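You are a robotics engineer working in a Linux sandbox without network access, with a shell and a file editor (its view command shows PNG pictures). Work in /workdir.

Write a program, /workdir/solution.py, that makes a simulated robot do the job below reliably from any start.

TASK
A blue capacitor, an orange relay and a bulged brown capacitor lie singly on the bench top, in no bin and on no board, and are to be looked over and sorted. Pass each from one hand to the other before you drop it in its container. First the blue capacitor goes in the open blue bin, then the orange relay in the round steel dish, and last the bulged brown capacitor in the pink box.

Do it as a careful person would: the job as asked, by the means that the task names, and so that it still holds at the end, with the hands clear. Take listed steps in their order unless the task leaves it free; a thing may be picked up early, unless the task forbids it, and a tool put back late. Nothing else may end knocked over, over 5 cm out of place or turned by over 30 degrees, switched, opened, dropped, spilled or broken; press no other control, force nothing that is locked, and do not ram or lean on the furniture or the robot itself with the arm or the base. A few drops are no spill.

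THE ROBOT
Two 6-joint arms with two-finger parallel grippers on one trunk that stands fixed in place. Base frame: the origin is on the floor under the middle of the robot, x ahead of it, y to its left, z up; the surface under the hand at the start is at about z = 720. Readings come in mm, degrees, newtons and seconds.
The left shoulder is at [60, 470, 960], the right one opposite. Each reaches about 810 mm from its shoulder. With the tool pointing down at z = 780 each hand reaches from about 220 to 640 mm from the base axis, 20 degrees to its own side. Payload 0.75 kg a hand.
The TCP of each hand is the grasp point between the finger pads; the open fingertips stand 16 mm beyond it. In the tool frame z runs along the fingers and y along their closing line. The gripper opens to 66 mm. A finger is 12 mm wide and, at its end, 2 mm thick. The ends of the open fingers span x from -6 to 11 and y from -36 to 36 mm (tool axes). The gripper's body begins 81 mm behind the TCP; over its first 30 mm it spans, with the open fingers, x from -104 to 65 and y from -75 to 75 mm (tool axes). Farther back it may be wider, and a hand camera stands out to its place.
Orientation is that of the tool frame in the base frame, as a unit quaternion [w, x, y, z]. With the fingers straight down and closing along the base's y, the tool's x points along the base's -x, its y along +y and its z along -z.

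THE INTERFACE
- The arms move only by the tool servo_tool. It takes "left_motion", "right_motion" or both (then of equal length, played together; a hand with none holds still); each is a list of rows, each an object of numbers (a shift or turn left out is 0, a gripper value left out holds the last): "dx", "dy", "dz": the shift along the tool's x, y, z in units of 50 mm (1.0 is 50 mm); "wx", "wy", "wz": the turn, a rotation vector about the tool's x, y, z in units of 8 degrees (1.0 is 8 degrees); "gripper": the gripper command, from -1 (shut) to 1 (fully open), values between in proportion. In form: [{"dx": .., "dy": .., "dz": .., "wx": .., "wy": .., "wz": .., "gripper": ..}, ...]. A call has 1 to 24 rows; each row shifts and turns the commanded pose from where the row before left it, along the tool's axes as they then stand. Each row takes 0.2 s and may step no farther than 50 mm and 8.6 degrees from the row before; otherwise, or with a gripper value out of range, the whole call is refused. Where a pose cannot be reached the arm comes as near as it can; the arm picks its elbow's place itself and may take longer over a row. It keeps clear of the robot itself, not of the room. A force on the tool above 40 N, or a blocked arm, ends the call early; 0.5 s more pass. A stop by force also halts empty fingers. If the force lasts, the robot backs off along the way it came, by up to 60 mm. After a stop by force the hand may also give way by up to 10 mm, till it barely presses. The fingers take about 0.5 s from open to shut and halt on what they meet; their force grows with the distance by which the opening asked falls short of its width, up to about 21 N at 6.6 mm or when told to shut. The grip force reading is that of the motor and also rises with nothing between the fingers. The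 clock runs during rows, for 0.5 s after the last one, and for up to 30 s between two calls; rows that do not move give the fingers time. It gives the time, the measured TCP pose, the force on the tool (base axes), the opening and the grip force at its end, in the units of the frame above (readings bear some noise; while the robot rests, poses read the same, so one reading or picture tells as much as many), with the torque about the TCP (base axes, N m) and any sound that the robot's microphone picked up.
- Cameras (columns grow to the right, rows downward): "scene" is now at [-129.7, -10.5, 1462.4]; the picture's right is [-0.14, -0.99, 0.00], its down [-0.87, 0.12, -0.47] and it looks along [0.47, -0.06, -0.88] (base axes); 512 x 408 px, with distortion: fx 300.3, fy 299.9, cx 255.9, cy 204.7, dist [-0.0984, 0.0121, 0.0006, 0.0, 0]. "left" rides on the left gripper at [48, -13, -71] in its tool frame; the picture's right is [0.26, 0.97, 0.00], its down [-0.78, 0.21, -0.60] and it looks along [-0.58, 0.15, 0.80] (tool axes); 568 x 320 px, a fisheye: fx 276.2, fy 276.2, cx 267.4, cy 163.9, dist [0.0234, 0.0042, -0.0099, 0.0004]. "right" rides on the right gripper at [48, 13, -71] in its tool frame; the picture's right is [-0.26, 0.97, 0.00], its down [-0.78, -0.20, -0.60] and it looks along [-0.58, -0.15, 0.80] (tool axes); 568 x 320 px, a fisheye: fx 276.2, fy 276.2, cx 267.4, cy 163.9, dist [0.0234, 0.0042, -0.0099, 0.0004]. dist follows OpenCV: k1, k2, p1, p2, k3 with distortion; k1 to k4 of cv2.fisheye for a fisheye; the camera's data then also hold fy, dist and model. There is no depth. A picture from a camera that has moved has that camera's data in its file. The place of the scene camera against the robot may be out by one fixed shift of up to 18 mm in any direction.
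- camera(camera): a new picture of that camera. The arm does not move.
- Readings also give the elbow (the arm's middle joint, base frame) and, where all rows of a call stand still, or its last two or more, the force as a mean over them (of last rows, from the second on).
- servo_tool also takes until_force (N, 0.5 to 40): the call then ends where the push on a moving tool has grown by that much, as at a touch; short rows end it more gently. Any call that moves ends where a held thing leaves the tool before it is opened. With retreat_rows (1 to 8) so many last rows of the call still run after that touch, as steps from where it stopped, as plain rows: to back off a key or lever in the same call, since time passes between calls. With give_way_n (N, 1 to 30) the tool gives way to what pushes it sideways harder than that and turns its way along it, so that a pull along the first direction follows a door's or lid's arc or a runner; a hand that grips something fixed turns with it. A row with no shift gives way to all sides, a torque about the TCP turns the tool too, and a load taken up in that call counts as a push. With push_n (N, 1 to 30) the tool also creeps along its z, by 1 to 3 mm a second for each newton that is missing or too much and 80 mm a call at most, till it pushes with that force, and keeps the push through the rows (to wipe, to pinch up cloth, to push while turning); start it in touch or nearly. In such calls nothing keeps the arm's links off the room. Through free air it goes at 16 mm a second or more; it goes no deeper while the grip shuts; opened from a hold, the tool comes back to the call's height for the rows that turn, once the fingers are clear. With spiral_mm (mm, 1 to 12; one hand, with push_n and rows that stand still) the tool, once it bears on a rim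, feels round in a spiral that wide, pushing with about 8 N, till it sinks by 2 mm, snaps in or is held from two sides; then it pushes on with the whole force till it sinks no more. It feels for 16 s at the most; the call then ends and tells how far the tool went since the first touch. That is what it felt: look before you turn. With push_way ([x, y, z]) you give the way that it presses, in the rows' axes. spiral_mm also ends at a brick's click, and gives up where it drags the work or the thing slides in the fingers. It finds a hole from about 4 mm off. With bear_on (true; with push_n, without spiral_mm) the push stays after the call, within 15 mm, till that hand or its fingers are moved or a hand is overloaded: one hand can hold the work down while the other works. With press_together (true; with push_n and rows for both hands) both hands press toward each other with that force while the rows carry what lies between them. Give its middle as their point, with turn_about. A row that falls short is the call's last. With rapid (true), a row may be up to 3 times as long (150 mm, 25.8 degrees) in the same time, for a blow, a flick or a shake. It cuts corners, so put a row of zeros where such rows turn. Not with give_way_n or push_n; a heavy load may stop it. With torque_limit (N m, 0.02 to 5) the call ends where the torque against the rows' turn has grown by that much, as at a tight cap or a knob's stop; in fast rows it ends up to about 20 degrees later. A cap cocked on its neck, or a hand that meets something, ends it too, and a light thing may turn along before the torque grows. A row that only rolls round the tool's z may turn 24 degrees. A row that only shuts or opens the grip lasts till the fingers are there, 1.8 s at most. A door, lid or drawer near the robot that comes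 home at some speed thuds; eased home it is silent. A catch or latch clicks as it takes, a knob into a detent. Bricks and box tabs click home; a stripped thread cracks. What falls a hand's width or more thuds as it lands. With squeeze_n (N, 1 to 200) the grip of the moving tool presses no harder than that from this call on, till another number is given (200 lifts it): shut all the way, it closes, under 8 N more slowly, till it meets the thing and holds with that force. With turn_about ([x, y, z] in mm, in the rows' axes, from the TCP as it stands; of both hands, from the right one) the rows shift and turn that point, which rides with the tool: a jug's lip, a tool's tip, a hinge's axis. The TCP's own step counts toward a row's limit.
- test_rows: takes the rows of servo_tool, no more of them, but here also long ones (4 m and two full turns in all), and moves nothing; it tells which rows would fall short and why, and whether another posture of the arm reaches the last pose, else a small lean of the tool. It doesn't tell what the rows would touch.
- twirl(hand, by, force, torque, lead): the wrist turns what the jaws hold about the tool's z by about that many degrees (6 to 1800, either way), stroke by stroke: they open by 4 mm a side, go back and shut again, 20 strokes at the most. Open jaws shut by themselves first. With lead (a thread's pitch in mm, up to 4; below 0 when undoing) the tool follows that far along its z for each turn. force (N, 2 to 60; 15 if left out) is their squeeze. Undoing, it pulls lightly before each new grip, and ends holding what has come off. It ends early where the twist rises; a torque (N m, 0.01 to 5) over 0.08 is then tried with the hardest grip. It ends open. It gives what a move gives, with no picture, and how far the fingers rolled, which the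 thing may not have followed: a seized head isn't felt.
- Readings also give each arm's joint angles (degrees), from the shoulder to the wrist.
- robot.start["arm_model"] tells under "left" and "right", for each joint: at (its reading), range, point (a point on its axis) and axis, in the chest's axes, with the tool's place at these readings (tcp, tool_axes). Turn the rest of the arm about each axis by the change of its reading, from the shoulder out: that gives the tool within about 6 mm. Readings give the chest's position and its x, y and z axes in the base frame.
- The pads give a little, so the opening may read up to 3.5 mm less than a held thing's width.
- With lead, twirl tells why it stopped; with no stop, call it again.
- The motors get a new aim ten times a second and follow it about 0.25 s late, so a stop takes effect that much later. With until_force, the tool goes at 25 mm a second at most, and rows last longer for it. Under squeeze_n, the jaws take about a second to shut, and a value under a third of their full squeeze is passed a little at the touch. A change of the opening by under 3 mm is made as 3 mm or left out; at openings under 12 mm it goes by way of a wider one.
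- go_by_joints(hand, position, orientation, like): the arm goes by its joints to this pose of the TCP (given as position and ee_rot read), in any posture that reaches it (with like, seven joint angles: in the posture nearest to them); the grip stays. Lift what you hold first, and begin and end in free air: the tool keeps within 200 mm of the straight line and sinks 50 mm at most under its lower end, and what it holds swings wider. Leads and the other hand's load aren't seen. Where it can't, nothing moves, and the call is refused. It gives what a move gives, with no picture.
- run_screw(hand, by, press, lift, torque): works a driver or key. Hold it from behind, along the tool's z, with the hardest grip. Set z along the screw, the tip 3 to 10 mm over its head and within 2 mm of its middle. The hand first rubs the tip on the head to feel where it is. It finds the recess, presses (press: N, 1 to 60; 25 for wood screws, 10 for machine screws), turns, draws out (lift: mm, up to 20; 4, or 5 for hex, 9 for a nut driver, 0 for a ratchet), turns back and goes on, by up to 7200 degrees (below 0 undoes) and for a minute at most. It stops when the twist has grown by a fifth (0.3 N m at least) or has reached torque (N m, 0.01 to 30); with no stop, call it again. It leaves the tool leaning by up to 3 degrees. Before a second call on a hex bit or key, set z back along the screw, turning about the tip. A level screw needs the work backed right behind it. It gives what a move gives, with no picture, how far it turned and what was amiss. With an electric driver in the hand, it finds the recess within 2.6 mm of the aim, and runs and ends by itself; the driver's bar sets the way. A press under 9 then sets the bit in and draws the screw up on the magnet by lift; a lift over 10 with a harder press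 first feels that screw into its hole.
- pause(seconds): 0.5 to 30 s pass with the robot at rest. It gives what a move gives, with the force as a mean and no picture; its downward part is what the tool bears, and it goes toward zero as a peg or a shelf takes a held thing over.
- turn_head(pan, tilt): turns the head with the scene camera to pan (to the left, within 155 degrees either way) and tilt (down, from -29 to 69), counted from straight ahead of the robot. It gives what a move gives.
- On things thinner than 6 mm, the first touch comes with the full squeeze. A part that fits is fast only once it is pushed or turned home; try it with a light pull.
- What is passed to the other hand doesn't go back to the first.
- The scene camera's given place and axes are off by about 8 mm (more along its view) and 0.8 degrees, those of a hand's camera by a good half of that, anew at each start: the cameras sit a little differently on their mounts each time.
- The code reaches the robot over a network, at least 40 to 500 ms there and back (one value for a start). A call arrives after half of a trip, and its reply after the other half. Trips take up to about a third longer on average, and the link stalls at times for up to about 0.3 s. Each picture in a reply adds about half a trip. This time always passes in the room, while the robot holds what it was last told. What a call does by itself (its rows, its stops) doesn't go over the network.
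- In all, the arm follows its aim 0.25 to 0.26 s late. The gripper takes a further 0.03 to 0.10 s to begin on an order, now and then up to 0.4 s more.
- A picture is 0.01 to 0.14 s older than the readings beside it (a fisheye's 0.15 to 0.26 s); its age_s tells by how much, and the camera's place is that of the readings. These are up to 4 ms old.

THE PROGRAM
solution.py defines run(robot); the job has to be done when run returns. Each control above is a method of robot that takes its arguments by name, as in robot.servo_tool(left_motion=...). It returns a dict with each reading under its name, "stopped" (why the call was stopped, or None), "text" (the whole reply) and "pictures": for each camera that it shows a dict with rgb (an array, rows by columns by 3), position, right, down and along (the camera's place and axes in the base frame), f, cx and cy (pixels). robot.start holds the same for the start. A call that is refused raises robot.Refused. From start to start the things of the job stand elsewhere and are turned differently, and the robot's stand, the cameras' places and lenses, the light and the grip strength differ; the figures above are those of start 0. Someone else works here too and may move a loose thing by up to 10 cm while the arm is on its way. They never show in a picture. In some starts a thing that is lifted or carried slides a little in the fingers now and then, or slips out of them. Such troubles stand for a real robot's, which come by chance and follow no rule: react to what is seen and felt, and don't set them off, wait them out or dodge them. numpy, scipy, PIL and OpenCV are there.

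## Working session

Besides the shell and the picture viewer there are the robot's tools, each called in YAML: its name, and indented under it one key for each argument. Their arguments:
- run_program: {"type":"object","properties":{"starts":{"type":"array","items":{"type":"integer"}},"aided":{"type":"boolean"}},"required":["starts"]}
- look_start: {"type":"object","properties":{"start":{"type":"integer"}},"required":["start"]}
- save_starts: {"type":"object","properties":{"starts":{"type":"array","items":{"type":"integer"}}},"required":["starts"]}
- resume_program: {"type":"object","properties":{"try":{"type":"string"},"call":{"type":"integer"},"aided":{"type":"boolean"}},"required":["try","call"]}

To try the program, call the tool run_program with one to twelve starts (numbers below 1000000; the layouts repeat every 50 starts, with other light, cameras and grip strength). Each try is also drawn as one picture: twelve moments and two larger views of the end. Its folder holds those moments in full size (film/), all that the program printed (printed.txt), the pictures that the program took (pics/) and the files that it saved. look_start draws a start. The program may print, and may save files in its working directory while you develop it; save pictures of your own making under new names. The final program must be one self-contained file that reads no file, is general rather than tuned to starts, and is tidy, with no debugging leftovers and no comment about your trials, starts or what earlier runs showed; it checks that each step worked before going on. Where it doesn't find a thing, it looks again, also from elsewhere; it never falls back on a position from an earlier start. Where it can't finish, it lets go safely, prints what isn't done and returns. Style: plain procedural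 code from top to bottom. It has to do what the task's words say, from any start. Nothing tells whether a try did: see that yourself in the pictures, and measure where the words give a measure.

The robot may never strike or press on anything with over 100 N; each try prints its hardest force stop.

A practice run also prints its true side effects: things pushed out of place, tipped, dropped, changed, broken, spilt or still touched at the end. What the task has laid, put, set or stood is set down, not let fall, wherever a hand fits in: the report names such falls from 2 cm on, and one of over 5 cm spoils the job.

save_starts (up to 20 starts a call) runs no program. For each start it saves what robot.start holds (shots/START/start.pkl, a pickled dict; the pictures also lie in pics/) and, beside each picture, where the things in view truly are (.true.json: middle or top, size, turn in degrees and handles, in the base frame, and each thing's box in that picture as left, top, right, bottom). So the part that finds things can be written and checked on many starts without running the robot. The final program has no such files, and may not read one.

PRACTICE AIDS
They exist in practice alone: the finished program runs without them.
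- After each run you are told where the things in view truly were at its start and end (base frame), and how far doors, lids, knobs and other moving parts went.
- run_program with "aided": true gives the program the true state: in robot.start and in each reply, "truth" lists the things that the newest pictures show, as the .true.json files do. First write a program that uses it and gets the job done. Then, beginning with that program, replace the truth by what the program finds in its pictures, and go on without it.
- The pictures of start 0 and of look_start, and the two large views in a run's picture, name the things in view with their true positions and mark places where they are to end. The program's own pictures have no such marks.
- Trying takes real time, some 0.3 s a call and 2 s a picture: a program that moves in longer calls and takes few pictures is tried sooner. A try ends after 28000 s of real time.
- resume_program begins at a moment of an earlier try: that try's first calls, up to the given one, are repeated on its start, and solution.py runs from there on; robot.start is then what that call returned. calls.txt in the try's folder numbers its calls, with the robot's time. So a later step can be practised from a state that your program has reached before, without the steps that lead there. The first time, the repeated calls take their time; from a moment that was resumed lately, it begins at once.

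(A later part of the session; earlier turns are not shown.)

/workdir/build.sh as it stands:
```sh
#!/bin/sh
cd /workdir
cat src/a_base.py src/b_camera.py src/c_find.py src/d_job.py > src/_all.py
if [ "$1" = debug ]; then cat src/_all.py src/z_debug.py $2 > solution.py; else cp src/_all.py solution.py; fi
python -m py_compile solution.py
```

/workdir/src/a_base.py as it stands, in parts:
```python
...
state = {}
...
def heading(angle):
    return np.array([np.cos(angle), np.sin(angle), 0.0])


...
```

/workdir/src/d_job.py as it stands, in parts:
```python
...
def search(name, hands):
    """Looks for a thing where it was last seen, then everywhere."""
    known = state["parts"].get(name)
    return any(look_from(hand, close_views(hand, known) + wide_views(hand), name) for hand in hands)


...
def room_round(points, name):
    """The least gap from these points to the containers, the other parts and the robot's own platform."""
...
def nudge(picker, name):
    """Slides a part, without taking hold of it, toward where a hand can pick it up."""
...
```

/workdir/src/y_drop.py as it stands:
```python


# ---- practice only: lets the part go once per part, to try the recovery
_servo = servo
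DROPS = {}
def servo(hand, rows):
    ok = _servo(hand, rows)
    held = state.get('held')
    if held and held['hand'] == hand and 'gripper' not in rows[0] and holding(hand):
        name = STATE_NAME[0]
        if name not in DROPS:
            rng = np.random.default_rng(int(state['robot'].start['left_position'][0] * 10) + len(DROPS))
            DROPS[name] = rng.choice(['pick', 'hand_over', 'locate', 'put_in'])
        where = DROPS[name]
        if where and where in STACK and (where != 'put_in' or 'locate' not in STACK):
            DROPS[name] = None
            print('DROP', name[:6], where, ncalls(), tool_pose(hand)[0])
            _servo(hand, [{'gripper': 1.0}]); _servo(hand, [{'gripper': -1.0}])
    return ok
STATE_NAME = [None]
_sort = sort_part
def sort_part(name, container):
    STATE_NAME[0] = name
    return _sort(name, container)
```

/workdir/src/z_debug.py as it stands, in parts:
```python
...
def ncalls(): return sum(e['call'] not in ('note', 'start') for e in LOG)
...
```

```bash
cd /workdir; cat > src/y_nudge.py <<'EOF'


# ---- practice only: nudges each part first, then takes it askew
_sort, _ease, _grasps = sort_part, ease, grasps
RNG = np.random.default_rng(5)
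def sort_part(name, container):
    global ease
    way = heading(np.random.default_rng(int(state['robot'].start['left_position'][0] * 10) + len(state['lifted'])).uniform(-1.8, 1.8))
    ease = lambda hand, name, place: 0.5 * way @ place + min(room_round(place[None], name), 30)
    before = state['parts'][name]['place'].copy()
    nudge('right' if name == 'blue capacitor' else 'left', name)
    ease = _ease
    planned = state['parts'][name]['place'] - before
    search(name, ['right' if name == 'blue capacitor' else 'left'])
    print('NUDGED', name[:6], ncalls(), 'planned', planned[:2], 'got', (state['parts'][name]['place'] - before)[:2])
    return _sort(name, container)
def grasps(hand, name, skews):
    return _grasps(hand, name, (-20, 20) if len(skews) == 5 else skews)
EOF
./build.sh debug src/y_nudge.py
```

```text
(no output)
```

run_program:
  starts: [65,66,67,69]

```text
start 65: the program ran to its end; ended at 422 s after 252 calls; force stops 0; side effects: none; picture: runs/024_start65/film.png
truly, at the start (base frame, mm): blue capacitor middle [276.0, -110.0, 729.0], turned -90.0 degrees; blue parts bin middle [310.0, 218.0, 745.0], turned -116.0 degrees; orange relay middle [320.0, -56.0, 727.0], turned -60.0 degrees; steel dish middle [426.0, -5.0, 745.0], turned 91.0 degrees; bulged brown capacitor middle [256.0, 0.0, 729.0], turned -90.0 degrees; pink antistatic box middle [372.0, -190.0, 745.0], turned 108.0 degrees; parts scale tare button middle [504.0, 185.0, 739.0], slid to -0.0 (shut 0.0, open 2.0); flux remover spray button middle [620.0, 85.0, 862.0], slid to -0.0 (shut 0.0, open 3.0); board brush middle [510.0, 80.0, 736.0], turned 0.0 degrees; job card middle [540.0, -80.0, 720.0], turned -93.0 degrees; sponge middle [530.0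, -260.0, 736.0]; flux remover can middle [620.0, 85.0, 785.0], turned -90.0 degrees; parts scale middle [590.0, 240.0, 729.0], turned -90.0 degrees; blue ink pad middle [640.0, -135.0, 726.0], turned -90.0 degrees
truly, at the end (base frame, mm): blue capacitor middle [314.0, 226.0, 733.0], turned -130.0 degrees; blue parts bin middle [310.0, 218.0, 745.0], turned -116.0 degrees; orange relay middle [420.0, -6.0, 731.0], turned -38.0 degrees; steel dish middle [423.0, -6.0, 745.0], turned 91.0 degrees; bulged brown capacitor middle [367.0, -199.0, 733.0], turned 47.0 degrees; pink antistatic box middle [372.0, -190.0, 745.0], turned 108.0 degrees; sponge middle [530.0, -260.0, 736.0]; blue wiping cloth middle [432.0, -642.0, 801.0], its own corners [[310.0, -516.0, 801.0], [305.0, -755.0, 802.0], [547.0, -762.0, 801.0], [551.0, -523.0, 801.0]], 100% lying open; parts scale tare button middle [504.0, 185.0, 739.0], slid to -0.0 (shut 0.0, open 2.0); red control board middle [525.0, 560.0, 727.0], turned -90.0 degrees; parts scale middle [590.0, 240.0, 729.0], turned -90.0 degrees; green start button middle [647.0, 390.0, 752.0], slid to -0.0 (shut 0.0, open 3.0); top cabinet drawer middle [424.0, -640.0, 670.0], slid to 0.0 (shut 0.0, open 420.0); board brush middle [510.0, 80.0, 736.0], turned 0.0 degrees; red bottle cap middle [720.0, -470.0, 943.0], turned -90.0 degrees; board tester switch middle [647.0, 540.0, 757.0], turned to 0.0 degrees (shut 0.0, open 60.0)
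truly, parts that move: parts scale tare button slides from 0 (shut) to 2 (open) mm: -0 at the start, -0 to -0 on the way, -0 at the end; flux remover spray button slides from 0 (shut) to 3 (open) mm: -0 at the start, -0 to -0 on the way, -0 at the end; green start button slides from 0 (shut) to 3 (open) mm: -0 at the start, -0 to -0 on the way, -0 at the end; board tester switch turns from 0 (shut) to 60 (open) degrees: 0 at the start, 0 to 0 on the way, 0 at the end; top cabinet drawer slides from 0 (shut) to 420 (open) mm: 0 at the start, 0 to 0 on the way, 0 at the end; label printer switch turns from 0 (shut) to 60 (open) degrees: 0 at the start, 0 to 0 on the way, 0 at the end; print button slides from 0 (shut) to 3 (open) mm: -0 at the start, -0 to -0 on the way, -0 at the end; label printer lid turns from 0 (shut) to 100 (open) degrees: -0 at the start, -0 to -0 on the way, -0 at the end
NUDGED blue c 33 planned [56.1 -9.4] got [49.6 -7.8]
F hover ['right', 'blue c'] ['pick'] 75
The blue capacitor is in the blue bin.
NUDGED orange 144 planned [  8.9 -29.2] got [ 11.1 -21.3]
The orange relay is in the steel dish.
NUDGED brown  205 planned [ -4.9 -64.3] got [  3.4 -59.6]
The brown capacitor is in the pink box.
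calls 252 t 421.9

start 66: the program ran to its end; ended at 325 s after 211 calls; force stops 0; side effects: none; picture: runs/024_start66/film.png
truly, at the start (base frame, mm): blue capacitor middle [326.0, -110.0, 729.0], turned -90.0 degrees; blue parts bin middle [381.0, 166.0, 745.0], turned -78.0 degrees; orange relay middle [370.0, -56.0, 727.0], turned -60.0 degrees; steel dish middle [485.0, -73.0, 745.0], turned 25.0 degrees; bulged brown capacitor middle [306.0, 0.0, 729.0], turned -90.0 degrees; pink antistatic box middle [367.0, -261.0, 745.0], turned 132.0 degrees; sponge middle [580.0, -260.0, 736.0]; board brush middle [560.0, 80.0, 736.0], turned 0.0 degrees; flux remover spray button middle [670.0, 85.0, 862.0], slid to -0.0 (shut 0.0, open 3.0); parts scale tare button middle [554.0, 185.0, 739.0], slid to -0.0 (shut 0.0, open 2.0)
truly, at the end (base frame, mm): blue capacitor middle [380.0, 161.0, 733.0], turned -137.0 degrees; blue parts bin middle [380.0, 167.0, 745.0], turned -78.0 degrees; orange relay middle [492.0, -69.0, 731.0], turned -148.0 degrees; steel dish middle [485.0, -73.0, 745.0], turned 25.0 degrees; bulged brown capacitor middle [353.0, -275.0, 733.0], turned 40.0 degrees; pink antistatic box middle [367.0, -261.0, 745.0], turned 132.0 degrees; blue wiping cloth middle [482.0, -642.0, 801.0], its own corners [[359.0, -516.0, 801.0], [355.0, -755.0, 802.0], [596.0, -762.0, 801.0], [601.0, -523.0, 801.0]], 100% lying open; sponge middle [580.0, -260.0, 736.0]; parts scale tare button middle [554.0, 185.0, 739.0], slid to -0.0 (shut 0.0, open 2.0); blue capacitor middle [587.0, 535.0, 742.0], turned -90.0 degrees; red control board middle [575.0, 560.0, 727.0], turned -90.0 degrees; parts scale middle [640.0, 240.0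, 729.0], turned -90.0 degrees; top cabinet drawer middle [474.0, -640.0, 670.0], slid to 0.0 (shut 0.0, open 420.0); green start button middle [697.0, 390.0, 752.0], slid to -0.0 (shut 0.0, open 3.0); board brush middle [560.0, 80.0, 736.0], turned 0.0 degrees
truly, parts that move: flux remover spray button slides from 0 (shut) to 3 (open) mm: -0 at the start, -0 to -0 on the way, -0 at the end; parts scale tare button slides from 0 (shut) to 2 (open) mm: -0 at the start, -0 to -0 on the way, -0 at the end; green start button slides from 0 (shut) to 3 (open) mm: -0 at the start, -0 to -0 on the way, -0 at the end; top cabinet drawer slides from 0 (shut) to 420 (open) mm: 0 at the start, 0 to 0 on the way, 0 at the end; label printer switch turns from 0 (shut) to 60 (open) degrees: 0 at the start, 0 to 0 on the way, 0 at the end; print button slides from 0 (shut) to 3 (open) mm: -0 at the start, -0 to -0 on the way, -0 at the end
NUDGED blue c 37 planned [47.9 31.8] got [41.6 27. ]
The blue capacitor is in the blue bin.
NUDGED orange 101 planned [-16.7  29.9] got [-14.6  14.7]
The orange relay is in the steel dish.
NUDGED brown  166 planned [ 3.5 71.8] got [ 1.2 51.6]
The brown capacitor is in the pink box.
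calls 211 t 325.3

start 67: the program ran to its end; ended at 374 s after 243 calls; force stops 0; side effects: none; picture: runs/024_start67/film.png
truly, at the start (base frame, mm): blue capacitor middle [326.0, -160.0, 729.0], turned -90.0 degrees; blue parts bin middle [311.0, 143.0, 745.0], turned 90.0 degrees; orange relay middle [370.0, -106.0, 727.0], turned -60.0 degrees; steel dish middle [462.0, -138.0, 745.0], turned 73.0 degrees; bulged brown capacitor middle [306.0, -50.0, 729.0], turned -90.0 degrees; pink antistatic box middle [329.0, -332.0, 745.0], turned -102.0 degrees; sponge middle [580.0, -310.0, 736.0]; board brush middle [560.0, 30.0, 736.0], turned 0.0 degrees; parts scale tare button middle [554.0, 135.0, 739.0], slid to -0.0 (shut 0.0, open 2.0); flux remover spray button middle [670.0, 35.0, 862.0], slid to -0.0 (shut 0.0, open 3.0); flux remover can middle [670.0, 35.0, 785.0], turned -90.0 degrees; job card middle [590.0, -130.0, 720.0], turned -93.0 degrees; red bottle cap middle [770.0, -520.0, 943.0], turned -90.0 degrees; tub lid middle [750.0, -310.0, 776.0], turned -90.0 degrees; blue wiping cloth middle [482.0, -692.0, 801.0], its own corners [[360.0, -566.0, 801.0], [355.0, -805.0, 802.0], [597.0, -812.0, 801.0], [601.0, -573.0, 801.0]], 100% lying open; cleaner bottle middle [770.0, -520.0, 874.0], turned -90.0 degrees
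truly, at the end (base frame, mm): blue capacitor middle [303.0, 139.0, 733.0], turned 124.0 degrees; blue parts bin middle [311.0, 143.0, 745.0], turned 90.0 degrees; orange relay middle [463.0, -135.0, 731.0], turned -48.0 degrees; steel dish middle [462.0, -137.0, 745.0], turned 74.0 degrees; bulged brown capacitor middle [332.0, -331.0, 733.0], turned -64.0 degrees; pink antistatic box middle [332.0, -331.0, 745.0], turned -102.0 degrees; sponge middle [580.0, -310.0, 736.0]; blue capacitor middle [587.0, 485.0, 742.0], turned -90.0 degrees; red control board middle [575.0, 510.0, 727.0], turned -90.0 degrees; blue wiping cloth middle [482.0, -692.0, 801.0], its own corners [[360.0, -566.0, 801.0], [355.0, -805.0, 802.0], [597.0, -812.0, 801.0], [601.0, -573.0, 801.0]], 100% lying open; job card middle [590.0, -130.0, 720.0], turned -93.0 degrees; parts scale middle [640.0, 190.0, 729.0], turned -90.0 degrees
truly, parts that move: parts scale tare button slides from 0 (shut) to 2 (open) mm: -0 at the start, -0 to -0 on the way, -0 at the end; flux remover spray button slides from 0 (shut) to 3 (open) mm: -0 at the start, -0 to -0 on the way, -0 at the end; green start button slides from 0 (shut) to 3 (open) mm: -0 at the start, -0 to -0 on the way, -0 at the end; print button slides from 0 (shut) to 3 (open) mm: -0 at the start, -0 to -0 on the way, -0 at the end; label printer switch turns from 0 (shut) to 60 (open) degrees: 0 at the start, 0 to 0 on the way, 0 at the end; top cabinet drawer slides from 0 (shut) to 420 (open) mm: 0 at the start, 0 to 0 on the way, 0 at the end
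NUDGED blue c 30 planned [ -0.5 -60.4] got [ -3.8 -52.6]
The blue capacitor is in the blue bin.
NUDGED orange 98 planned [ 35.2 -34.9] got [ 26.2 -30. ]
F hover ['left', 'orange'] ['pick'] 104
F hover ['left', 'orange'] ['pick'] 106
The orange relay is in the steel dish.
NUDGED brown  186 planned [ 22.2 -54.8] got [ 11.4 -45.5]
The brown capacitor is in the pink box.
calls 243 t 374.1

start 69: the program ran to its end; ended at 333 s after 223 calls; force stops 0; side effects: none; picture: runs/024_start69/film.png
truly, at the start (base frame, mm): blue capacitor middle [276.0, -160.0, 729.0], turned -90.0 degrees; blue parts bin middle [323.0, 118.0, 745.0], turned -29.0 degrees; orange relay middle [320.0, -106.0, 727.0], turned -60.0 degrees; steel dish middle [402.0, -128.0, 745.0], turned -97.0 degrees; bulged brown capacitor middle [256.0, -50.0, 729.0], turned -90.0 degrees; pink antistatic box middle [319.0, -279.0, 745.0], turned 85.0 degrees; flux remover spray button middle [620.0, 35.0, 862.0], slid to -0.0 (shut 0.0, open 3.0); board brush middle [510.0, 30.0, 736.0], turned 0.0 degrees; parts scale tare button middle [504.0, 135.0, 739.0], slid to -0.0 (shut 0.0, open 2.0); sponge middle [530.0, -310.0, 736.0]; flux remover can middle [620.0, 35.0, 785.0], turned -90.0 degrees; parts scale middle [590.0, 190.0, 729.0], turned -90.0 degrees; job card middle [540.0, -130.0, 720.0], turned -93.0 degrees; tub lid middle [700.0, -310.0, 776.0], turned -90.0 degrees; red bottle cap middle [720.0, -520.0, 943.0], turned -90.0 degrees; blue ink pad middle [640.0, -185.0, 726.0], turned -90.0 degrees
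truly, at the end (base frame, mm): blue capacitor middle [321.0, 123.0, 733.0], turned -52.0 degrees; blue parts bin middle [323.0, 118.0, 745.0], turned -29.0 degrees; orange relay middle [406.0, -130.0, 731.0], turned 41.0 degrees; steel dish middle [402.0, -128.0, 745.0], turned -97.0 degrees; bulged brown capacitor middle [324.0, -280.0, 733.0], turned -54.0 degrees; pink antistatic box middle [319.0, -279.0, 745.0], turned 85.0 degrees; sponge middle [530.0, -310.0, 736.0]; blue capacitor middle [537.0, 485.0, 742.0], turned -90.0 degrees; red control board middle [525.0, 510.0, 727.0], turned -90.0 degrees; parts scale tare button middle [504.0, 135.0, 739.0], slid to -0.0 (shut 0.0, open 2.0); blue wiping cloth middle [432.0, -692.0, 801.0], its own corners [[310.0, -566.0, 801.0], [305.0, -805.0, 802.0], [547.0, -812.0, 801.0], [551.0, -573.0, 801.0]], 100% lying open; parts scale middle [590.0, 190.0, 729.0], turned -90.0 degrees; job card middle [540.0, -130.0, 720.0], turned -93.0 degrees; board tester switch middle [647.0, 490.0, 757.0], turned to 0.0 degrees (shut 0.0, open 60.0); tub lid middle [700.0, -310.0, 776.0], turned -90.0 degrees; red bottle cap middle [720.0, -520.0, 943.0], turned -90.0 degrees
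truly, parts that move: flux remover spray button slides from 0 (shut) to 3 (open) mm: -0 at the start, -0 to -0 on the way, -0 at the end; parts scale tare button slides from 0 (shut) to 2 (open) mm: -0 at the start, -0 to -0 on the way, -0 at the end; green start button slides from 0 (shut) to 3 (open) mm: -0 at the start, -0 to -0 on the way, -0 at the end; board tester switch turns from 0 (shut) to 60 (open) degrees: 0 at the start, 0 to 0 on the way, 0 at the end; label printer switch turns from 0 (shut) to 60 (open) degrees: 0 at the start, 0 to 0 on the way, 0 at the end; print button slides from 0 (shut) to 3 (open) mm: -0 at the start, -0 to -0 on the way, -0 at the end; top cabinet drawer slides from 0 (shut) to 420 (open) mm: 0 at the start, 0 to 0 on the way, 0 at the end
NUDGED blue c 32 planned [-3.7 67.8] got [ 0.5 64.9]
The blue capacitor is in the blue bin.
NUDGED orange 103 planned [-15.6  63.8] got [-11.6  56.1]
The orange relay is in the steel dish.
NUDGED brown  171 planned [ -1.6 -69.1] got [  0.4 -52.4]
The brown capacitor is in the pink box.
calls 223 t 332.6
```

```bash
cd /workdir; python tmp/lg.py 24.65 38 84 "blue capacitor" | grep -v "^[0-9]* [lr] " | cut -c1-130; sed -i "s/rng.choice(\['pick', 'hand_over', 'locate', 'put_in'\])/rng.choice(['pick', 'hand_over', 'hand_over', 'taken'])/; s/if where and where in STACK and (where != 'put_in' or 'locate' not in STACK):/if where and (where in STACK or where == 'taken' and 'put_in' in STACK):/; s/if held and held\['hand'\] == hand and 'gripper' not in rows\[0\] and holding(hand):/hand = held and held['hand']\n    if held and 'gripper' not in rows[0] and holding(hand):/" src/y_drop.py; ./build.sh debug src/y_drop.py
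```

```text
      choose_grasp ['right', 'blue capacitor'] y441 t6 w32+18 sk20 c-3 
42 look right ['hover']
45 look right ['search']
      find_part ['blue capacitor'] [ 317.5 -118.9  729. ] y172 [28 18 18] s0.92 m1.0 L0.00
      search ['blue capacitor'] True
      choose_grasp ['right', 'blue capacitor'] y442 t6 w32+18 sk20 c-3 
47 look right ['hover']
50 look right ['search']
      find_part ['blue capacitor'] [ 318.  -118.5  729. ] y170 [28 18 18] s0.98 m1.2 L0.00
      search ['blue capacitor'] True
      choose_grasp ['right', 'blue capacitor'] y440 t6 w32+18 sk20 c-3 
52 look right ['hover']
55 look right ['search']
      find_part ['blue capacitor'] [ 317.9 -118.6  729. ] y172 [28 18 18] s0.92 m1.5 L0.00
      search ['blue capacitor'] True
      choose_grasp ['right', 'blue capacitor'] y442 t0 w32+18 sk20 c-3 
57 look right ['hover']
60 look right ['search']
      find_part ['blue capacitor'] [ 317.6 -119.1  729. ] y171 [28 18 18] s0.95 m1.2 L0.00
      search ['blue capacitor'] True
      choose_grasp ['right', 'blue capacitor'] y441 t6 w32+18 sk20 c-3 
62 look right ['hover']
65 look right ['search']
      find_part ['blue capacitor'] [ 317.9 -119.   729. ] y170 [28 18 18] s0.97 m1.1 L0.00
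      search ['blue capacitor'] True
      choose_grasp ['right', 'blue capacitor'] y440 t6 w32+18 sk20 c-3 
67 look right ['hover']
70 look right ['search']
      find_part ['blue capacitor'] [ 317.9 -118.7  729. ] y171 [28 18 18] s0.97 m1.1 L0.00
      search ['blue capacitor'] True
      choose_grasp ['right', 'blue capacitor'] y441 t6 w32+18 sk20 c-3 
72 look right ['hover']
75 look right ['search']
      find_part ['blue capacitor'] [ 317.6 -118.9  729. ] y171 [28 18 18] s0.95 m1.2 L0.00
      search ['blue capacitor'] True
      hover ['right', 'blue capacitor'] None
      pick ['right', 'blue capacitor'] None
77 look right ['search']
      find_part ['blue capacitor'] [ 317.9 -118.5  729. ] y171 [28 18 18] s0.97 m1.3 L0.00
      search ['blue capacitor'] True
      choose_grasp ['right', 'blue capacitor'] y441 t6 w32+18 sk20 c-3 
79 look right ['hover']
82 look right ['search']
      find_part ['blue capacitor'] [ 317.8 -119.2  729. ] y171 [28 18 18] s0.97 m1.0 L0.00
      search ['blue capacitor'] True
      choose_grasp ['right', 'blue capacitor'] y441 t6 w32+18 sk20 c-3 
84 look right ['hover']
```

run_program:
  starts: [60,62,71,72,73,74,75,76]

```text
start 60: the program ran to its end; ended at 357 s after 214 calls; force stops 0; side effects: none; picture: runs/025_start60/film.png
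truly, at the start (base frame, mm): blue capacitor middle [276.0, -110.0, 729.0], turned -90.0 degrees; blue parts bin middle [346.0, 170.0, 745.0], turned -102.0 degrees; orange relay middle [320.0, -56.0, 727.0], turned -60.0 degrees; steel dish middle [410.0, -56.0, 745.0], turned 91.0 degrees; bulged brown capacitor middle [256.0, 0.0, 729.0], turned -90.0 degrees; pink antistatic box middle [390.0, -217.0, 745.0], turned -134.0 degrees; board brush middle [510.0, 80.0, 736.0], turned 0.0 degrees; parts scale tare button middle [504.0, 185.0, 739.0], slid to -0.0 (shut 0.0, open 2.0); sponge middle [530.0, -260.0, 736.0]; flux remover spray button middle [620.0, 85.0, 862.0], slid to -0.0 (shut 0.0, open 3.0); job card middle [540.0, -80.0, 720.0], turned -93.0 degrees; flux remover can middle [620.0, 85.0, 785.0], turned -90.0 degrees; parts scale middle [590.0, 240.0, 729.0], turned -90.0 degrees; blue ink pad middle [640.0, -135.0, 726.0], turned -90.0 degrees; tub lid middle [700.0, -260.0, 776.0], turned -90.0 degrees; parts tub middle [700.0, -260.0, 749.0], turned -90.0 degrees
truly, at the end (base frame, mm): blue capacitor middle [351.0, 169.0, 733.0], turned 133.0 degrees; blue parts bin middle [346.0, 170.0, 745.0], turned -102.0 degrees; orange relay middle [411.0, -52.0, 731.0], turned -39.0 degrees; steel dish middle [405.0, -55.0, 745.0], turned 93.0 degrees; bulged brown capacitor middle [388.0, -219.0, 733.0], turned 41.0 degrees; pink antistatic box middle [390.0, -217.0, 745.0], turned -134.0 degrees; sponge middle [530.0, -260.0, 736.0]; blue wiping cloth middle [432.0, -642.0, 801.0], its own corners [[309.0, -516.0, 801.0], [305.0, -755.0, 802.0], [546.0, -762.0, 801.0], [551.0, -523.0, 801.0]], 100% lying open; red control board middle [525.0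, 560.0, 727.0], turned -90.0 degrees; parts scale middle [590.0, 240.0, 729.0], turned -90.0 degrees; top cabinet drawer middle [424.0, -640.0, 670.0], slid to 0.0 (shut 0.0, open 420.0); board brush middle [510.0, 80.0, 736.0], turned 0.0 degrees; red bottle cap middle [720.0, -470.0, 943.0], turned -90.0 degrees; cleaner bottle middle [720.0, -470.0, 874.0], turned -90.0 degrees; flux remover spray button middle [620.0, 85.0, 862.0], slid to -0.0 (shut 0.0, open 3.0); job card middle [540.0, -80.0, 720.0], turned -93.0 degrees
truly, parts that move: parts scale tare button slides from 0 (shut) to 2 (open) mm: -0 at the start, -0 to -0 on the way, -0 at the end; flux remover spray button slides from 0 (shut) to 3 (open) mm: -0 at the start, -0 to -0 on the way, -0 at the end; top cabinet drawer slides from 0 (shut) to 420 (open) mm: 0 at the start, 0 to 0 on the way, 0 at the end; board tester switch turns from 0 (shut) to 60 (open) degrees: 0 at the start, 0 to 0 on the way, 0 at the end; label printer switch turns from 0 (shut) to 60 (open) degrees: 0 at the start, 0 to 0 on the way, 0 at the end; green start button slides from 0 (shut) to 3 (open) mm: -0 at the start, -0 to -0 on the way, -0 at the end; print button slides from 0 (shut) to 3 (open) mm: -0 at the start, -0 to -0 on the way, -0 at the end
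DROP blue c hand_over 32 [ 276.  -107.3  821.8]
F hand_over ['right', 'blue c'] ['sort_part'] 35
The blue capacitor is in the blue bin.
DROP orange pick 101 [289.6 -17.1 821.7]
F pick ['left', 'orange'] ['sort_part'] 103
The orange relay is in the steel dish.
DROP brown  hand_over 167 [275.9  -5.1 823.8]
F hand_over ['left', 'brown '] ['sort_part'] 170
The brown capacitor is in the pink box.
calls 214 t 356.8

start 62: the program ran to its end; ended at 450 s after 238 calls; force stops 0; side effects: none; picture: runs/025_start62/film.png
truly, at the start (base frame, mm): blue capacitor middle [276.0, -110.0, 729.0], turned -90.0 degrees; blue parts bin middle [309.0, 227.0, 745.0], turned 84.0 degrees; orange relay middle [320.0, -56.0, 727.0], turned -60.0 degrees; steel dish middle [414.0, -74.0, 745.0], turned 51.0 degrees; bulged brown capacitor middle [256.0, 0.0, 729.0], turned -90.0 degrees; pink antistatic box middle [323.0, -251.0, 745.0], turned 19.0 degrees; flux remover spray button middle [620.0, 85.0, 862.0], slid to -0.0 (shut 0.0, open 3.0); board brush middle [510.0, 80.0, 736.0], turned 0.0 degrees; parts scale tare button middle [504.0, 185.0, 739.0], slid to -0.0 (shut 0.0, open 2.0); flux remover can middle [620.0, 85.0, 785.0], turned -90.0 degrees; job card middle [540.0, -80.0, 720.0], turned -93.0 degrees; parts scale middle [590.0, 240.0, 729.0], turned -90.0 degrees; sponge middle [530.0, -260.0, 736.0]; label printer switch middle [700.0, 13.0, 789.0], turned to 0.0 degrees (shut 0.0, open 60.0); print button middle [700.0, -43.0, 784.0], slid to -0.0 (shut 0.0, open 3.0)
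truly, at the end (base frame, mm): blue capacitor middle [301.0, 219.0, 733.0], turned 132.0 degrees; blue parts bin middle [309.0, 227.0, 745.0], turned 84.0 degrees; orange relay middle [410.0, -76.0, 731.0], turned -69.0 degrees; steel dish middle [414.0, -74.0, 745.0], turned 51.0 degrees; bulged brown capacitor middle [319.0, -257.0, 733.0], turned 38.0 degrees; pink antistatic box middle [323.0, -251.0, 745.0], turned 19.0 degrees; sponge middle [530.0, -260.0, 736.0]; blue wiping cloth middle [432.0, -642.0, 801.0], its own corners [[309.0, -516.0, 801.0], [305.0, -755.0, 802.0], [546.0, -762.0, 801.0], [551.0, -523.0, 801.0]], 100% lying open; parts scale tare button middle [504.0, 185.0, 739.0], slid to -0.0 (shut 0.0, open 2.0); red control board middle [525.0, 560.0, 727.0], turned -90.0 degrees; parts scale middle [590.0, 240.0, 729.0], turned -90.0 degrees; top cabinet drawer middle [424.0, -640.0, 670.0], slid to 0.0 (shut 0.0, open 420.0); board brush middle [510.0, 80.0, 736.0], turned 0.0 degrees; board tester switch middle [647.0, 540.0, 757.0], turned to 0.0 degrees (shut 0.0, open 60.0); red bottle cap middle [720.0, -470.0, 943.0], turned -90.0 degrees; flux remover spray button middle [620.0, 85.0, 862.0], slid to -0.0 (shut 0.0, open 3.0)
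truly, parts that move: flux remover spray button slides from 0 (shut) to 3 (open) mm: -0 at the start, -0 to -0 on the way, -0 at the end; parts scale tare button slides from 0 (shut) to 2 (open) mm: -0 at the start, -0 to -0 on the way, -0 at the end; label printer switch turns from 0 (shut) to 60 (open) degrees: 0 at the start, 0 to 0 on the way, 0 at the end; print button slides from 0 (shut) to 3 (open) mm: -0 at the start, -0 to -0 on the way, -0 at the end; board tester switch turns from 0 (shut) to 60 (open) degrees: 0 at the start, 0 to 0 on the way, 0 at the end; top cabinet drawer slides from 0 (shut) to 420 (open) mm: 0 at the start, 0 to 0 on the way, 0 at the end; green start button slides from 0 (shut) to 3 (open) mm: -0 at the start, -0 to -0 on the way, -0 at the end
F hover ['right', 'blue c'] ['pick'] 20
DROP blue c hand_over 37 [ 271.2 -100.2  826.2]
F hand_over ['right', 'blue c'] ['sort_part'] 40
The blue capacitor is in the blue bin.
DROP orange taken 119 [304.7   3.8 858.3]
F put_in ['right', 'orange', 'steel '] ['sort_part'] 126
The orange relay is in the steel dish.
DROP brown  hand_over 189 [280.8  -5.6 820.8]
F hand_over ['left', 'brown '] ['sort_part'] 192
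The brown capacitor is in the pink box.
calls 238 t 449.4

start 71: the program ran to its end; ended at 328 s after 211 calls; force stops 0; side effects: none; picture: runs/025_start71/film.png
truly, at the start (base frame, mm): blue capacitor middle [326.0, -110.0, 729.0], turned -90.0 degrees; blue parts bin middle [360.0, 267.0, 745.0], turned -124.0 degrees; orange relay middle [370.0, -56.0, 727.0], turned -60.0 degrees; steel dish middle [484.0, -74.0, 745.0], turned -95.0 degrees; bulged brown capacitor middle [306.0, 0.0, 729.0], turned -90.0 degrees; pink antistatic box middle [345.0, -246.0, 745.0], turned -16.0 degrees; board brush middle [560.0, 80.0, 736.0], turned 0.0 degrees; parts scale tare button middle [554.0, 185.0, 739.0], slid to -0.0 (shut 0.0, open 2.0); flux remover spray button middle [670.0, 85.0, 862.0], slid to -0.0 (shut 0.0, open 3.0); sponge middle [580.0, -260.0, 736.0]; job card middle [590.0, -80.0, 720.0], turned -93.0 degrees; flux remover can middle [670.0, 85.0, 785.0], turned -90.0 degrees; parts scale middle [640.0, 240.0, 729.0], turned -90.0 degrees
truly, at the end (base frame, mm): blue capacitor middle [356.0, 271.0, 733.0], turned 146.0 degrees; blue parts bin middle [360.0, 267.0, 745.0], turned -124.0 degrees; orange relay middle [488.0, -69.0, 731.0], turned -47.0 degrees; steel dish middle [485.0, -73.0, 745.0], turned -95.0 degrees; bulged brown capacitor middle [373.0, -221.0, 733.0], turned -140.0 degrees; pink antistatic box middle [345.0, -246.0, 745.0], turned -17.0 degrees; blue wiping cloth middle [482.0, -642.0, 801.0], its own corners [[360.0, -516.0, 801.0], [355.0, -755.0, 802.0], [597.0, -762.0, 801.0], [601.0, -523.0, 801.0]], 100% lying open; sponge middle [580.0, -260.0, 736.0]; red control board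 middle [575.0, 560.0, 727.0], turned -90.0 degrees; parts scale middle [640.0, 240.0, 729.0], turned -90.0 degrees; top cabinet drawer middle [474.0, -640.0, 670.0], slid to 0.0 (shut 0.0, open 420.0); board brush middle [560.0, 80.0, 736.0], turned 0.0 degrees
truly, parts that move: parts scale tare button slides from 0 (shut) to 2 (open) mm: -0 at the start, -0 to -0 on the way, -0 at the end; flux remover spray button slides from 0 (shut) to 3 (open) mm: -0 at the start, -0 to -0 on the way, -0 at the end; green start button slides from 0 (shut) to 3 (open) mm: -0 at the start, -0 to -0 on the way, -0 at the end; top cabinet drawer slides from 0 (shut) to 420 (open) mm: 0 at the start, 0 to 0 on the way, 0 at the end; print button slides from 0 (shut) to 3 (open) mm: -0 at the start, -0 to -0 on the way, -0 at the end; label printer switch turns from 0 (shut) to 60 (open) degrees: 0 at the start, 0 to 0 on the way, 0 at the end
DROP blue c hand_over 32 [ 322.9 -106.6  825.4]
F hand_over ['right', 'blue c'] ['sort_part'] 35
The blue capacitor is in the blue bin.
DROP orange hand_over 97 [356.5 -44.2 819.4]
F hand_over ['left', 'orange'] ['sort_part'] 100
The orange relay is in the steel dish.
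DROP brown  hand_over 160 [304.1  -5.3 821.6]
F hand_over ['left', 'brown '] ['sort_part'] 163
The brown capacitor is in the pink box.
calls 211 t 327.6

start 72: the program ran to its end; ended at 357 s after 214 calls; force stops 1, the hardest at 40 N; side effects: none; picture: runs/025_start72/film.png
truly, at the start (base frame, mm): blue capacitor middle [326.0, -110.0, 729.0], turned -90.0 degrees; blue parts bin middle [361.0, 163.0, 745.0], turned 29.0 degrees; orange relay middle [370.0, -56.0, 727.0], turned -60.0 degrees; steel dish middle [468.0, -29.0, 745.0], turned -157.0 degrees; bulged brown capacitor middle [306.0, 0.0, 729.0], turned -90.0 degrees; pink antistatic box middle [335.0, -257.0, 745.0], turned -13.0 degrees; parts scale tare button middle [554.0, 185.0, 739.0], slid to -0.0 (shut 0.0, open 2.0); board brush middle [560.0, 80.0, 736.0], turned 0.0 degrees; flux remover spray button middle [670.0, 85.0, 862.0], slid to -0.0 (shut 0.0, open 3.0); sponge middle [580.0, -260.0, 736.0]; flux remover can middle [670.0, 85.0, 785.0], turned -90.0 degrees; parts scale middle [640.0, 240.0, 729.0], turned -90.0 degrees; job card middle [590.0, -80.0, 720.0], turned -93.0 degrees
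truly, at the end (base frame, mm): blue capacitor middle [363.0, 154.0, 733.0], turned 130.0 degrees; blue parts bin middle [361.0, 163.0, 745.0], turned 29.0 degrees; orange relay middle [472.0, -26.0, 731.0], turned -56.0 degrees; steel dish middle [470.0, -34.0, 745.0], turned -158.0 degrees; bulged brown capacitor middle [340.0, -259.0, 733.0], turned -56.0 degrees; pink antistatic box middle [334.0, -257.0, 745.0], turned -13.0 degrees; blue wiping cloth middle [482.0, -642.0, 801.0], its own corners [[359.0, -516.0, 801.0], [355.0, -755.0, 802.0], [596.0, -762.0, 801.0], [601.0, -523.0, 801.0]], 100% lying open; sponge middle [580.0, -260.0, 736.0]; parts scale tare button middle [554.0, 185.0, 739.0], slid to -0.0 (shut 0.0, open 2.0); red control board middle [575.0, 560.0, 727.0], turned -90.0 degrees; top cabinet drawer middle [474.0, -640.0, 670.0], slid to 0.0 (shut 0.0, open 420.0); parts scale middle [640.0, 240.0, 729.0], turned -90.0 degrees; board brush middle [560.0, 80.0, 736.0], turned 0.0 degrees
truly, parts that move: parts scale tare button slides from 0 (shut) to 2 (open) mm: -0 at the start, -0 to -0 on the way, -0 at the end; flux remover spray button slides from 0 (shut) to 3 (open) mm: -0 at the start, -0 to -0 on the way, -0 at the end; top cabinet drawer slides from 0 (shut) to 420 (open) mm: 0 at the start, 0 to 0 on the way, 0 at the end; label printer switch turns from 0 (shut) to 60 (open) degrees: 0 at the start, 0 to 0 on the way, 0 at the end; green start button slides from 0 (shut) to 3 (open) mm: -0 at the start, -0 to -0 on the way, -0 at the end; print button slides from 0 (shut) to 3 (open) mm: -0 at the start, -0 to -0 on the way, -0 at the end; label printer lid turns from 0 (shut) to 100 (open) degrees: -0 at the start, -0 to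 -0 on the way, -0 at the end
DROP blue c hand_over 32 [ 323.1 -100.4  823.8]
F hand_over ['right', 'blue c'] ['sort_part'] 35
The blue capacitor is in the blue bin.
DROP orange hand_over 97 [352.2 -47.7 818. ]
F hand_over ['left', 'orange'] ['sort_part'] 100
STOP 133 ['sort_part', 'put_in', 'locate', 'move']  (right hand): the force on the tool passed i
F move ['right'] ['locate'] 133
The orange relay is in the steel dish.
DROP brown  hand_over 163 [280.  -12.9 820.9]
F hand_over ['left', 'brown '] ['sort_part'] 166
The brown capacitor is in the pink box.
calls 214 t 357.1

start 73: the program ran to its end; ended at 687 s after 393 calls; force stops 0; side effects: far bin tipped; spray tipped; dish was pushed out of place; spray was pushed out of place; far bin was pushed out of place; far bin is still touched; picture: runs/025_start73/film.png
truly, at the start (base frame, mm): blue capacitor middle [276.0, -110.0, 729.0], turned -90.0 degrees; blue parts bin middle [307.0, 164.0, 745.0], turned -76.0 degrees; orange relay middle [320.0, -56.0, 727.0], turned -60.0 degrees; steel dish middle [436.0, -34.0, 745.0], turned 14.0 degrees; bulged brown capacitor middle [256.0, 0.0, 729.0], turned -90.0 degrees; pink antistatic box middle [414.0, -199.0, 745.0], turned -87.0 degrees; sponge middle [530.0, -260.0, 736.0]; job card middle [540.0, -80.0, 720.0], turned -93.0 degrees; flux remover spray button middle [620.0, 85.0, 862.0], slid to -0.0 (shut 0.0, open 3.0); board brush middle [510.0, 80.0, 736.0], turned 0.0 degrees; parts scale tare button middle [504.0, 185.0, 739.0], slid to -0.0 (shut 0.0, open 2.0); blue ink pad middle [640.0, -135.0, 726.0], turned -90.0 degrees; flux remover can middle [620.0, 85.0, 785.0], turned -90.0 degrees; tub lid middle [700.0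, -260.0, 776.0], turned -90.0 degrees; parts tub middle [700.0, -260.0, 749.0], turned -90.0 degrees; print button middle [700.0, -43.0, 784.0], slid to -0.0 (shut 0.0, open 3.0)
truly, at the end (base frame, mm): blue capacitor middle [333.0, 15.0, 729.0], turned -104.0 degrees; blue parts bin middle [137.0, 93.0, 704.0], turned -73.0 degrees; orange relay middle [320.0, -56.0, 727.0], turned -60.0 degrees; steel dish middle [336.0, 114.0, 745.0], turned 53.0 degrees; bulged brown capacitor middle [323.0, -225.0, 729.0], turned -74.0 degrees; pink antistatic box middle [414.0, -199.0, 745.0], turned -87.0 degrees; sponge middle [530.0, -260.0, 736.0]; blue wiping cloth middle [432.0, -642.0, 801.0], its own corners [[309.0, -516.0, 801.0], [305.0, -755.0, 802.0], [546.0, -762.0, 801.0], [551.0, -523.0, 801.0]], 100% lying open; parts scale tare button middle [504.0, 185.0, 739.0], slid to -0.0 (shut 0.0, open 2.0); blue capacitor middle [537.0, 535.0, 742.0], turned -90.0 degrees; red control board middle [525.0, 560.0, 727.0], turned -90.0 degrees; parts scale middle [590.0, 240.0, 729.0], turned -90.0 degrees; top cabinet drawer middle [424.0, -640.0, 670.0], slid to 0.0 (shut 0.0, open 420.0); board brush middle [510.0, 80.0, 736.0], turned 0.0 degrees; red bottle cap middle [720.0, -470.0, 943.0], turned -90.0 degrees; cleaner bottle middle [720.0, -470.0, 874.0], turned -90.0 degrees
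truly, parts that move: flux remover spray button slides from 0 (shut) to 3 (open) mm: -0 at the start, -0 to -0 on the way, -0 at the end; parts scale tare button slides from 0 (shut) to 2 (open) mm: -0 at the start, -0 to -0 on the way, -0 at the end; print button slides from 0 (shut) to 3 (open) mm: -0 at the start, -0 to -0 on the way, -0 at the end; top cabinet drawer slides from 0 (shut) to 420 (open) mm: 0 at the start, 0 to 0 on the way, 0 at the end; label printer switch turns from 0 (shut) to 60 (open) degrees: 0 at the start, 0 to 0 on the way, 0 at the end; green start button slides from 0 (shut) to 3 (open) mm: -0 at the start, -0 to -0 on the way, -0 at the end; board tester switch turns from 0 (shut) to 60 (open) degrees: 0 at the start, 0 to 0 on the way, 0 at the end; label printer lid turns from 0 (shut) to 100 (open) degrees: -0 at the start, -0 to -0 on the way, -0 at the end
DROP blue c taken 48 [303.2 -12.7 857.1]
F put_in ['left', 'blue c', 'blue b'] ['sort_part'] 55
F locate ['blue b'] ['put_in'] 146
F lower ['left'] ['release'] 152
F release ['left', 'blue c'] ['set_down'] 153
F search ['blue b'] ['locate'] 188
F search ['blue b'] ['locate'] 221
F search ['blue b'] ['locate'] 253
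F search ['blue b'] ['locate'] 285
Not done: the blue capacitor is not known to be in the blue bin.
Not done: the orange relay is not known to be in the steel dish.
Not done: the brown capacitor is not known to be in the pink box.
calls 393 t 686.8

start 74: the program ran to its end; ended at 1088 s after 606 calls; force stops 0; side effects: none; picture: runs/025_start74/film.png
truly, at the start (base frame, mm): blue capacitor middle [326.0, -60.0, 729.0], turned -90.0 degrees; blue parts bin middle [340.0, 283.0, 745.0], turned -160.0 degrees; orange relay middle [370.0, -6.0, 727.0], turned -60.0 degrees; steel dish middle [464.0, -46.0, 745.0], turned -76.0 degrees; bulged brown capacitor middle [306.0, 50.0, 729.0], turned -90.0 degrees; pink antistatic box middle [377.0, -233.0, 745.0], turned 154.0 degrees; sponge middle [580.0, -210.0, 736.0]; job card middle [590.0, -30.0, 720.0], turned -93.0 degrees; parts scale tare button middle [554.0, 235.0, 739.0], slid to -0.0 (shut 0.0, open 2.0); board brush middle [560.0, 130.0, 736.0], turned 0.0 degrees; flux remover spray button middle [670.0, 135.0, 862.0], slid to -0.0 (shut 0.0, open 3.0); flux remover can middle [670.0, 135.0, 785.0], turned -90.0 degrees; blue ink pad middle [690.0, -85.0, 726.0], turned -90.0 degrees
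truly, at the end (base frame, mm): blue capacitor middle [306.0, 309.0, 733.0], turned 149.0 degrees; blue parts bin middle [340.0, 283.0, 745.0], turned -160.0 degrees; orange relay middle [322.0, 29.0, 739.0], turned -71.0 degrees; steel dish middle [464.0, -46.0, 745.0], turned -76.0 degrees; bulged brown capacitor middle [306.0, 50.0, 729.0], turned -90.0 degrees; pink antistatic box middle [377.0, -233.0, 745.0], turned 154.0 degrees; blue wiping cloth middle [482.0, -592.0, 801.0], its own corners [[359.0, -466.0, 801.0], [355.0, -705.0, 802.0], [596.0, -712.0, 801.0], [601.0, -473.0, 801.0]], 100% lying open; board brush middle [560.0, 130.0, 736.0], turned 0.0 degrees; parts scale tare button middle [554.0, 235.0, 739.0], slid to -0.0 (shut 0.0, open 2.0); job card middle [590.0, -30.0, 720.0], turned -93.0 degrees; sponge middle [580.0, -210.0, 736.0]; top cabinet drawer middle [474.0, -590.0, 670.0], slid to 0.0 (shut 0.0, open 420.0); flux remover can middle [670.0, 135.0, 785.0], turned -90.0 degrees
truly, parts that move: parts scale tare button slides from 0 (shut) to 2 (open) mm: -0 at the start, -0 to -0 on the way, -0 at the end; flux remover spray button slides from 0 (shut) to 3 (open) mm: -0 at the start, -0 to -0 on the way, -0 at the end; top cabinet drawer slides from 0 (shut) to 420 (open) mm: 0 at the start, 0 to 0 on the way, 0 at the end; label printer switch turns from 0 (shut) to 60 (open) degrees: 0 at the start, 0 to 0 on the way, 0 at the end; green start button slides from 0 (shut) to 3 (open) mm: -0 at the start, -0 to -0 on the way, -0 at the end; print button slides from 0 (shut) to 3 (open) mm: -0 at the start, -0 to -0 on the way, -0 at the end
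DROP blue c hand_over 32 [326.  -60.8 820.8]
F hand_over ['right', 'blue c'] ['sort_part'] 35
The blue capacitor is in the blue bin.
DROP orange hand_over 100 [348.6 -20.1 823.1]
F hand_over ['left', 'orange'] ['sort_part'] 104
F hover ['left', 'orange'] ['pick'] 168
F hover ['left', 'orange'] ['pick'] 238
F hover ['left', 'orange'] ['pick'] 313
F hover ['left', 'orange'] ['pick'] 377
F hover ['left', 'orange'] ['pick'] 462
F hover ['left', 'orange'] ['pick'] 537
^^^^^^^^^^^^^^^^^^^^^^^^^^^^^^^^^^^^^^^^^^^^^
  File "solution.py", line 1289, in servo
    ok = _servo(hand, rows)
  File "solution.py", line 178, in servo
    state["reading"] = state["robot"].servo_tool(**{hand + "_motion": rows})
                       ~~~~~~~~~~~~~~~~~~~~~~~~~^^^^^^^^^^^^^^^^^^^^^^^^^^^^
  File "solution.py", line 1240, in g
    if len(LOG) > 2500: raise RuntimeError('too many calls')
                        ^^^^^^^^^^^^^^^^^^^^^^^^^^^^^^^^^^^^
RuntimeError: too many calls

calls 606 t 1087.4

start 75: the program ran to its end; ended at 323 s after 208 calls; force stops 0; side effects: none; picture: runs/025_start75/film.png
truly, at the start (base frame, mm): blue capacitor middle [326.0, -60.0, 729.0], turned -90.0 degrees; blue parts bin middle [355.0, 190.0, 745.0], turned 27.0 degrees; orange relay middle [370.0, -6.0, 727.0], turned -60.0 degrees; steel dish middle [481.0, -20.0, 745.0], turned -117.0 degrees; bulged brown capacitor middle [306.0, 50.0, 729.0], turned -90.0 degrees; pink antistatic box middle [332.0, -231.0, 745.0], turned -92.0 degrees; sponge middle [580.0, -210.0, 736.0]; job card middle [590.0, -30.0, 720.0], turned -93.0 degrees
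truly, at the end (base frame, mm): blue capacitor middle [362.0, 195.0, 733.0], turned 144.0 degrees; blue parts bin middle [355.0, 190.0, 745.0], turned 27.0 degrees; orange relay middle [492.0, -9.0, 731.0], turned -36.0 degrees; steel dish middle [480.0, -20.0, 745.0], turned -117.0 degrees; bulged brown capacitor middle [326.0, -238.0, 733.0], turned -46.0 degrees; pink antistatic box middle [332.0, -231.0, 745.0], turned -92.0 degrees; blue wiping cloth middle [482.0, -592.0, 801.0], its own corners [[359.0, -466.0, 801.0], [355.0, -705.0, 802.0], [596.0, -712.0, 801.0], [601.0, -473.0, 801.0]], 100% lying open; sponge middle [580.0, -210.0, 736.0]; top cabinet drawer middle [474.0, -590.0, 670.0], slid to 0.0 (shut 0.0, open 420.0); board brush middle [560.0, 130.0, 736.0], turned 0.0 degrees; parts scale middle [640.0, 290.0, 729.0], turned -90.0 degrees; red control board middle [575.0, 610.0, 727.0], turned -90.0 degrees; flux remover spray button middle [670.0, 135.0, 862.0], slid to -0.0 (shut 0.0, open 3.0)
truly, parts that move: parts scale tare button slides from 0 (shut) to 2 (open) mm: -0 at the start, -0 to -0 on the way, -0 at the end; flux remover spray button slides from 0 (shut) to 3 (open) mm: -0 at the start, -0 to -0 on the way, -0 at the end; top cabinet drawer slides from 0 (shut) to 420 (open) mm: 0 at the start, 0 to 0 on the way, 0 at the end; label printer switch turns from 0 (shut) to 60 (open) degrees: 0 at the start, 0 to 0 on the way, 0 at the end; green start button slides from 0 (shut) to 3 (open) mm: -0 at the start, -0 to -0 on the way, -0 at the end; print button slides from 0 (shut) to 3 (open) mm: -0 at the start, -0 to -0 on the way, -0 at the end
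DROP blue c hand_over 32 [322.3 -54.8 824.6]
F hand_over ['right', 'blue c'] ['sort_part'] 35
The blue capacitor is in the blue bin.
DROP orange hand_over 91 [371.2  -1.4 820.1]
F hand_over ['left', 'orange'] ['sort_part'] 94
The orange relay is in the steel dish.
DROP brown  taken 171 [351.3  14.  864.8]
F put_in ['right', 'brown ', 'pink b'] ['sort_part'] 178
The brown capacitor is in the pink box.
calls 208 t 323.2

start 76: the program ran to its end; ended at 335 s after 221 calls; force stops 0; side effects: none; picture: runs/025_start76/film.png
truly, at the start (base frame, mm): blue capacitor middle [326.0, -60.0, 729.0], turned -90.0 degrees; blue parts bin middle [308.0, 232.0, 745.0], turned 78.0 degrees; orange relay middle [370.0, -6.0, 727.0], turned -60.0 degrees; steel dish middle [458.0, -52.0, 745.0], turned -100.0 degrees; bulged brown capacitor middle [306.0, 50.0, 729.0], turned -90.0 degrees; pink antistatic box middle [322.0, -176.0, 745.0], turned -22.0 degrees; board brush middle [560.0, 130.0, 736.0], turned 0.0 degrees; parts scale tare button middle [554.0, 235.0, 739.0], slid to -0.0 (shut 0.0, open 2.0); flux remover spray button middle [670.0, 135.0, 862.0], slid to -0.0 (shut 0.0, open 3.0); flux remover can middle [670.0, 135.0, 785.0], turned -90.0 degrees; job card middle [590.0, -30.0, 720.0], turned -93.0 degrees; parts scale middle [640.0, 290.0, 729.0], turned -90.0 degrees; label printer switch middle [750.0, 63.0, 789.0], turned to 0.0 degrees (shut 0.0, open 60.0); print button middle [750.0, 7.0, 784.0], slid to -0.0 (shut 0.0, open 3.0); blue ink pad middle [690.0, -85.0, 726.0], turned -90.0 degrees
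truly, at the end (base frame, mm): blue capacitor middle [265.0, 274.0, 733.0], turned 135.0 degrees; blue parts bin middle [308.0, 232.0, 745.0], turned 78.0 degrees; orange relay middle [454.0, -62.0, 731.0], turned 46.0 degrees; steel dish middle [456.0, -56.0, 745.0], turned -97.0 degrees; bulged brown capacitor middle [319.0, -179.0, 733.0], turned -42.0 degrees; pink antistatic box middle [322.0, -176.0, 745.0], turned -22.0 degrees; blue wiping cloth middle [482.0, -592.0, 801.0], its own corners [[360.0, -466.0, 801.0], [355.0, -705.0, 802.0], [597.0, -712.0, 801.0], [601.0, -473.0, 801.0]], 100% lying open; sponge middle [580.0, -210.0, 736.0]; top cabinet drawer middle [474.0, -590.0, 670.0], slid to 0.0 (shut 0.0, open 420.0); parts scale middle [640.0, 290.0, 729.0], turned -90.0 degrees; board brush middle [560.0, 130.0, 736.0], turned 0.0 degrees; red control board middle [575.0, 610.0, 727.0], turned -90.0 degrees; flux remover spray button middle [670.0, 135.0, 862.0], slid to -0.0 (shut 0.0, open 3.0)
truly, parts that move: parts scale tare button slides from 0 (shut) to 2 (open) mm: -0 at the start, -0 to -0 on the way, -0 at the end; flux remover spray button slides from 0 (shut) to 3 (open) mm: -0 at the start, -0 to -0 on the way, -0 at the end; label printer switch turns from 0 (shut) to 60 (open) degrees: 0 at the start, 0 to 0 on the way, 0 at the end; print button slides from 0 (shut) to 3 (open) mm: -0 at the start, -0 to -0 on the way, -0 at the end; green start button slides from 0 (shut) to 3 (open) mm: -0 at the start, -0 to -0 on the way, -0 at the end; top cabinet drawer slides from 0 (shut) to 420 (open) mm: 0 at the start, 0 to 0 on the way, 0 at the end
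DROP blue c pick 31 [336.9 -70.1 817.8]
F pick ['right', 'blue c'] ['sort_part'] 33
The blue capacitor is in the blue bin.
DROP orange hand_over 101 [347.3 -18.2 821.5]
F hand_over ['left', 'orange'] ['sort_part'] 104
The orange relay is in the steel dish.
DROP brown  taken 184 [335.2  21.5 881.5]
F put_in ['right', 'brown ', 'pink b'] ['sort_part'] 191
The brown capacitor is in the pink box.
calls 221 t 335.4
```

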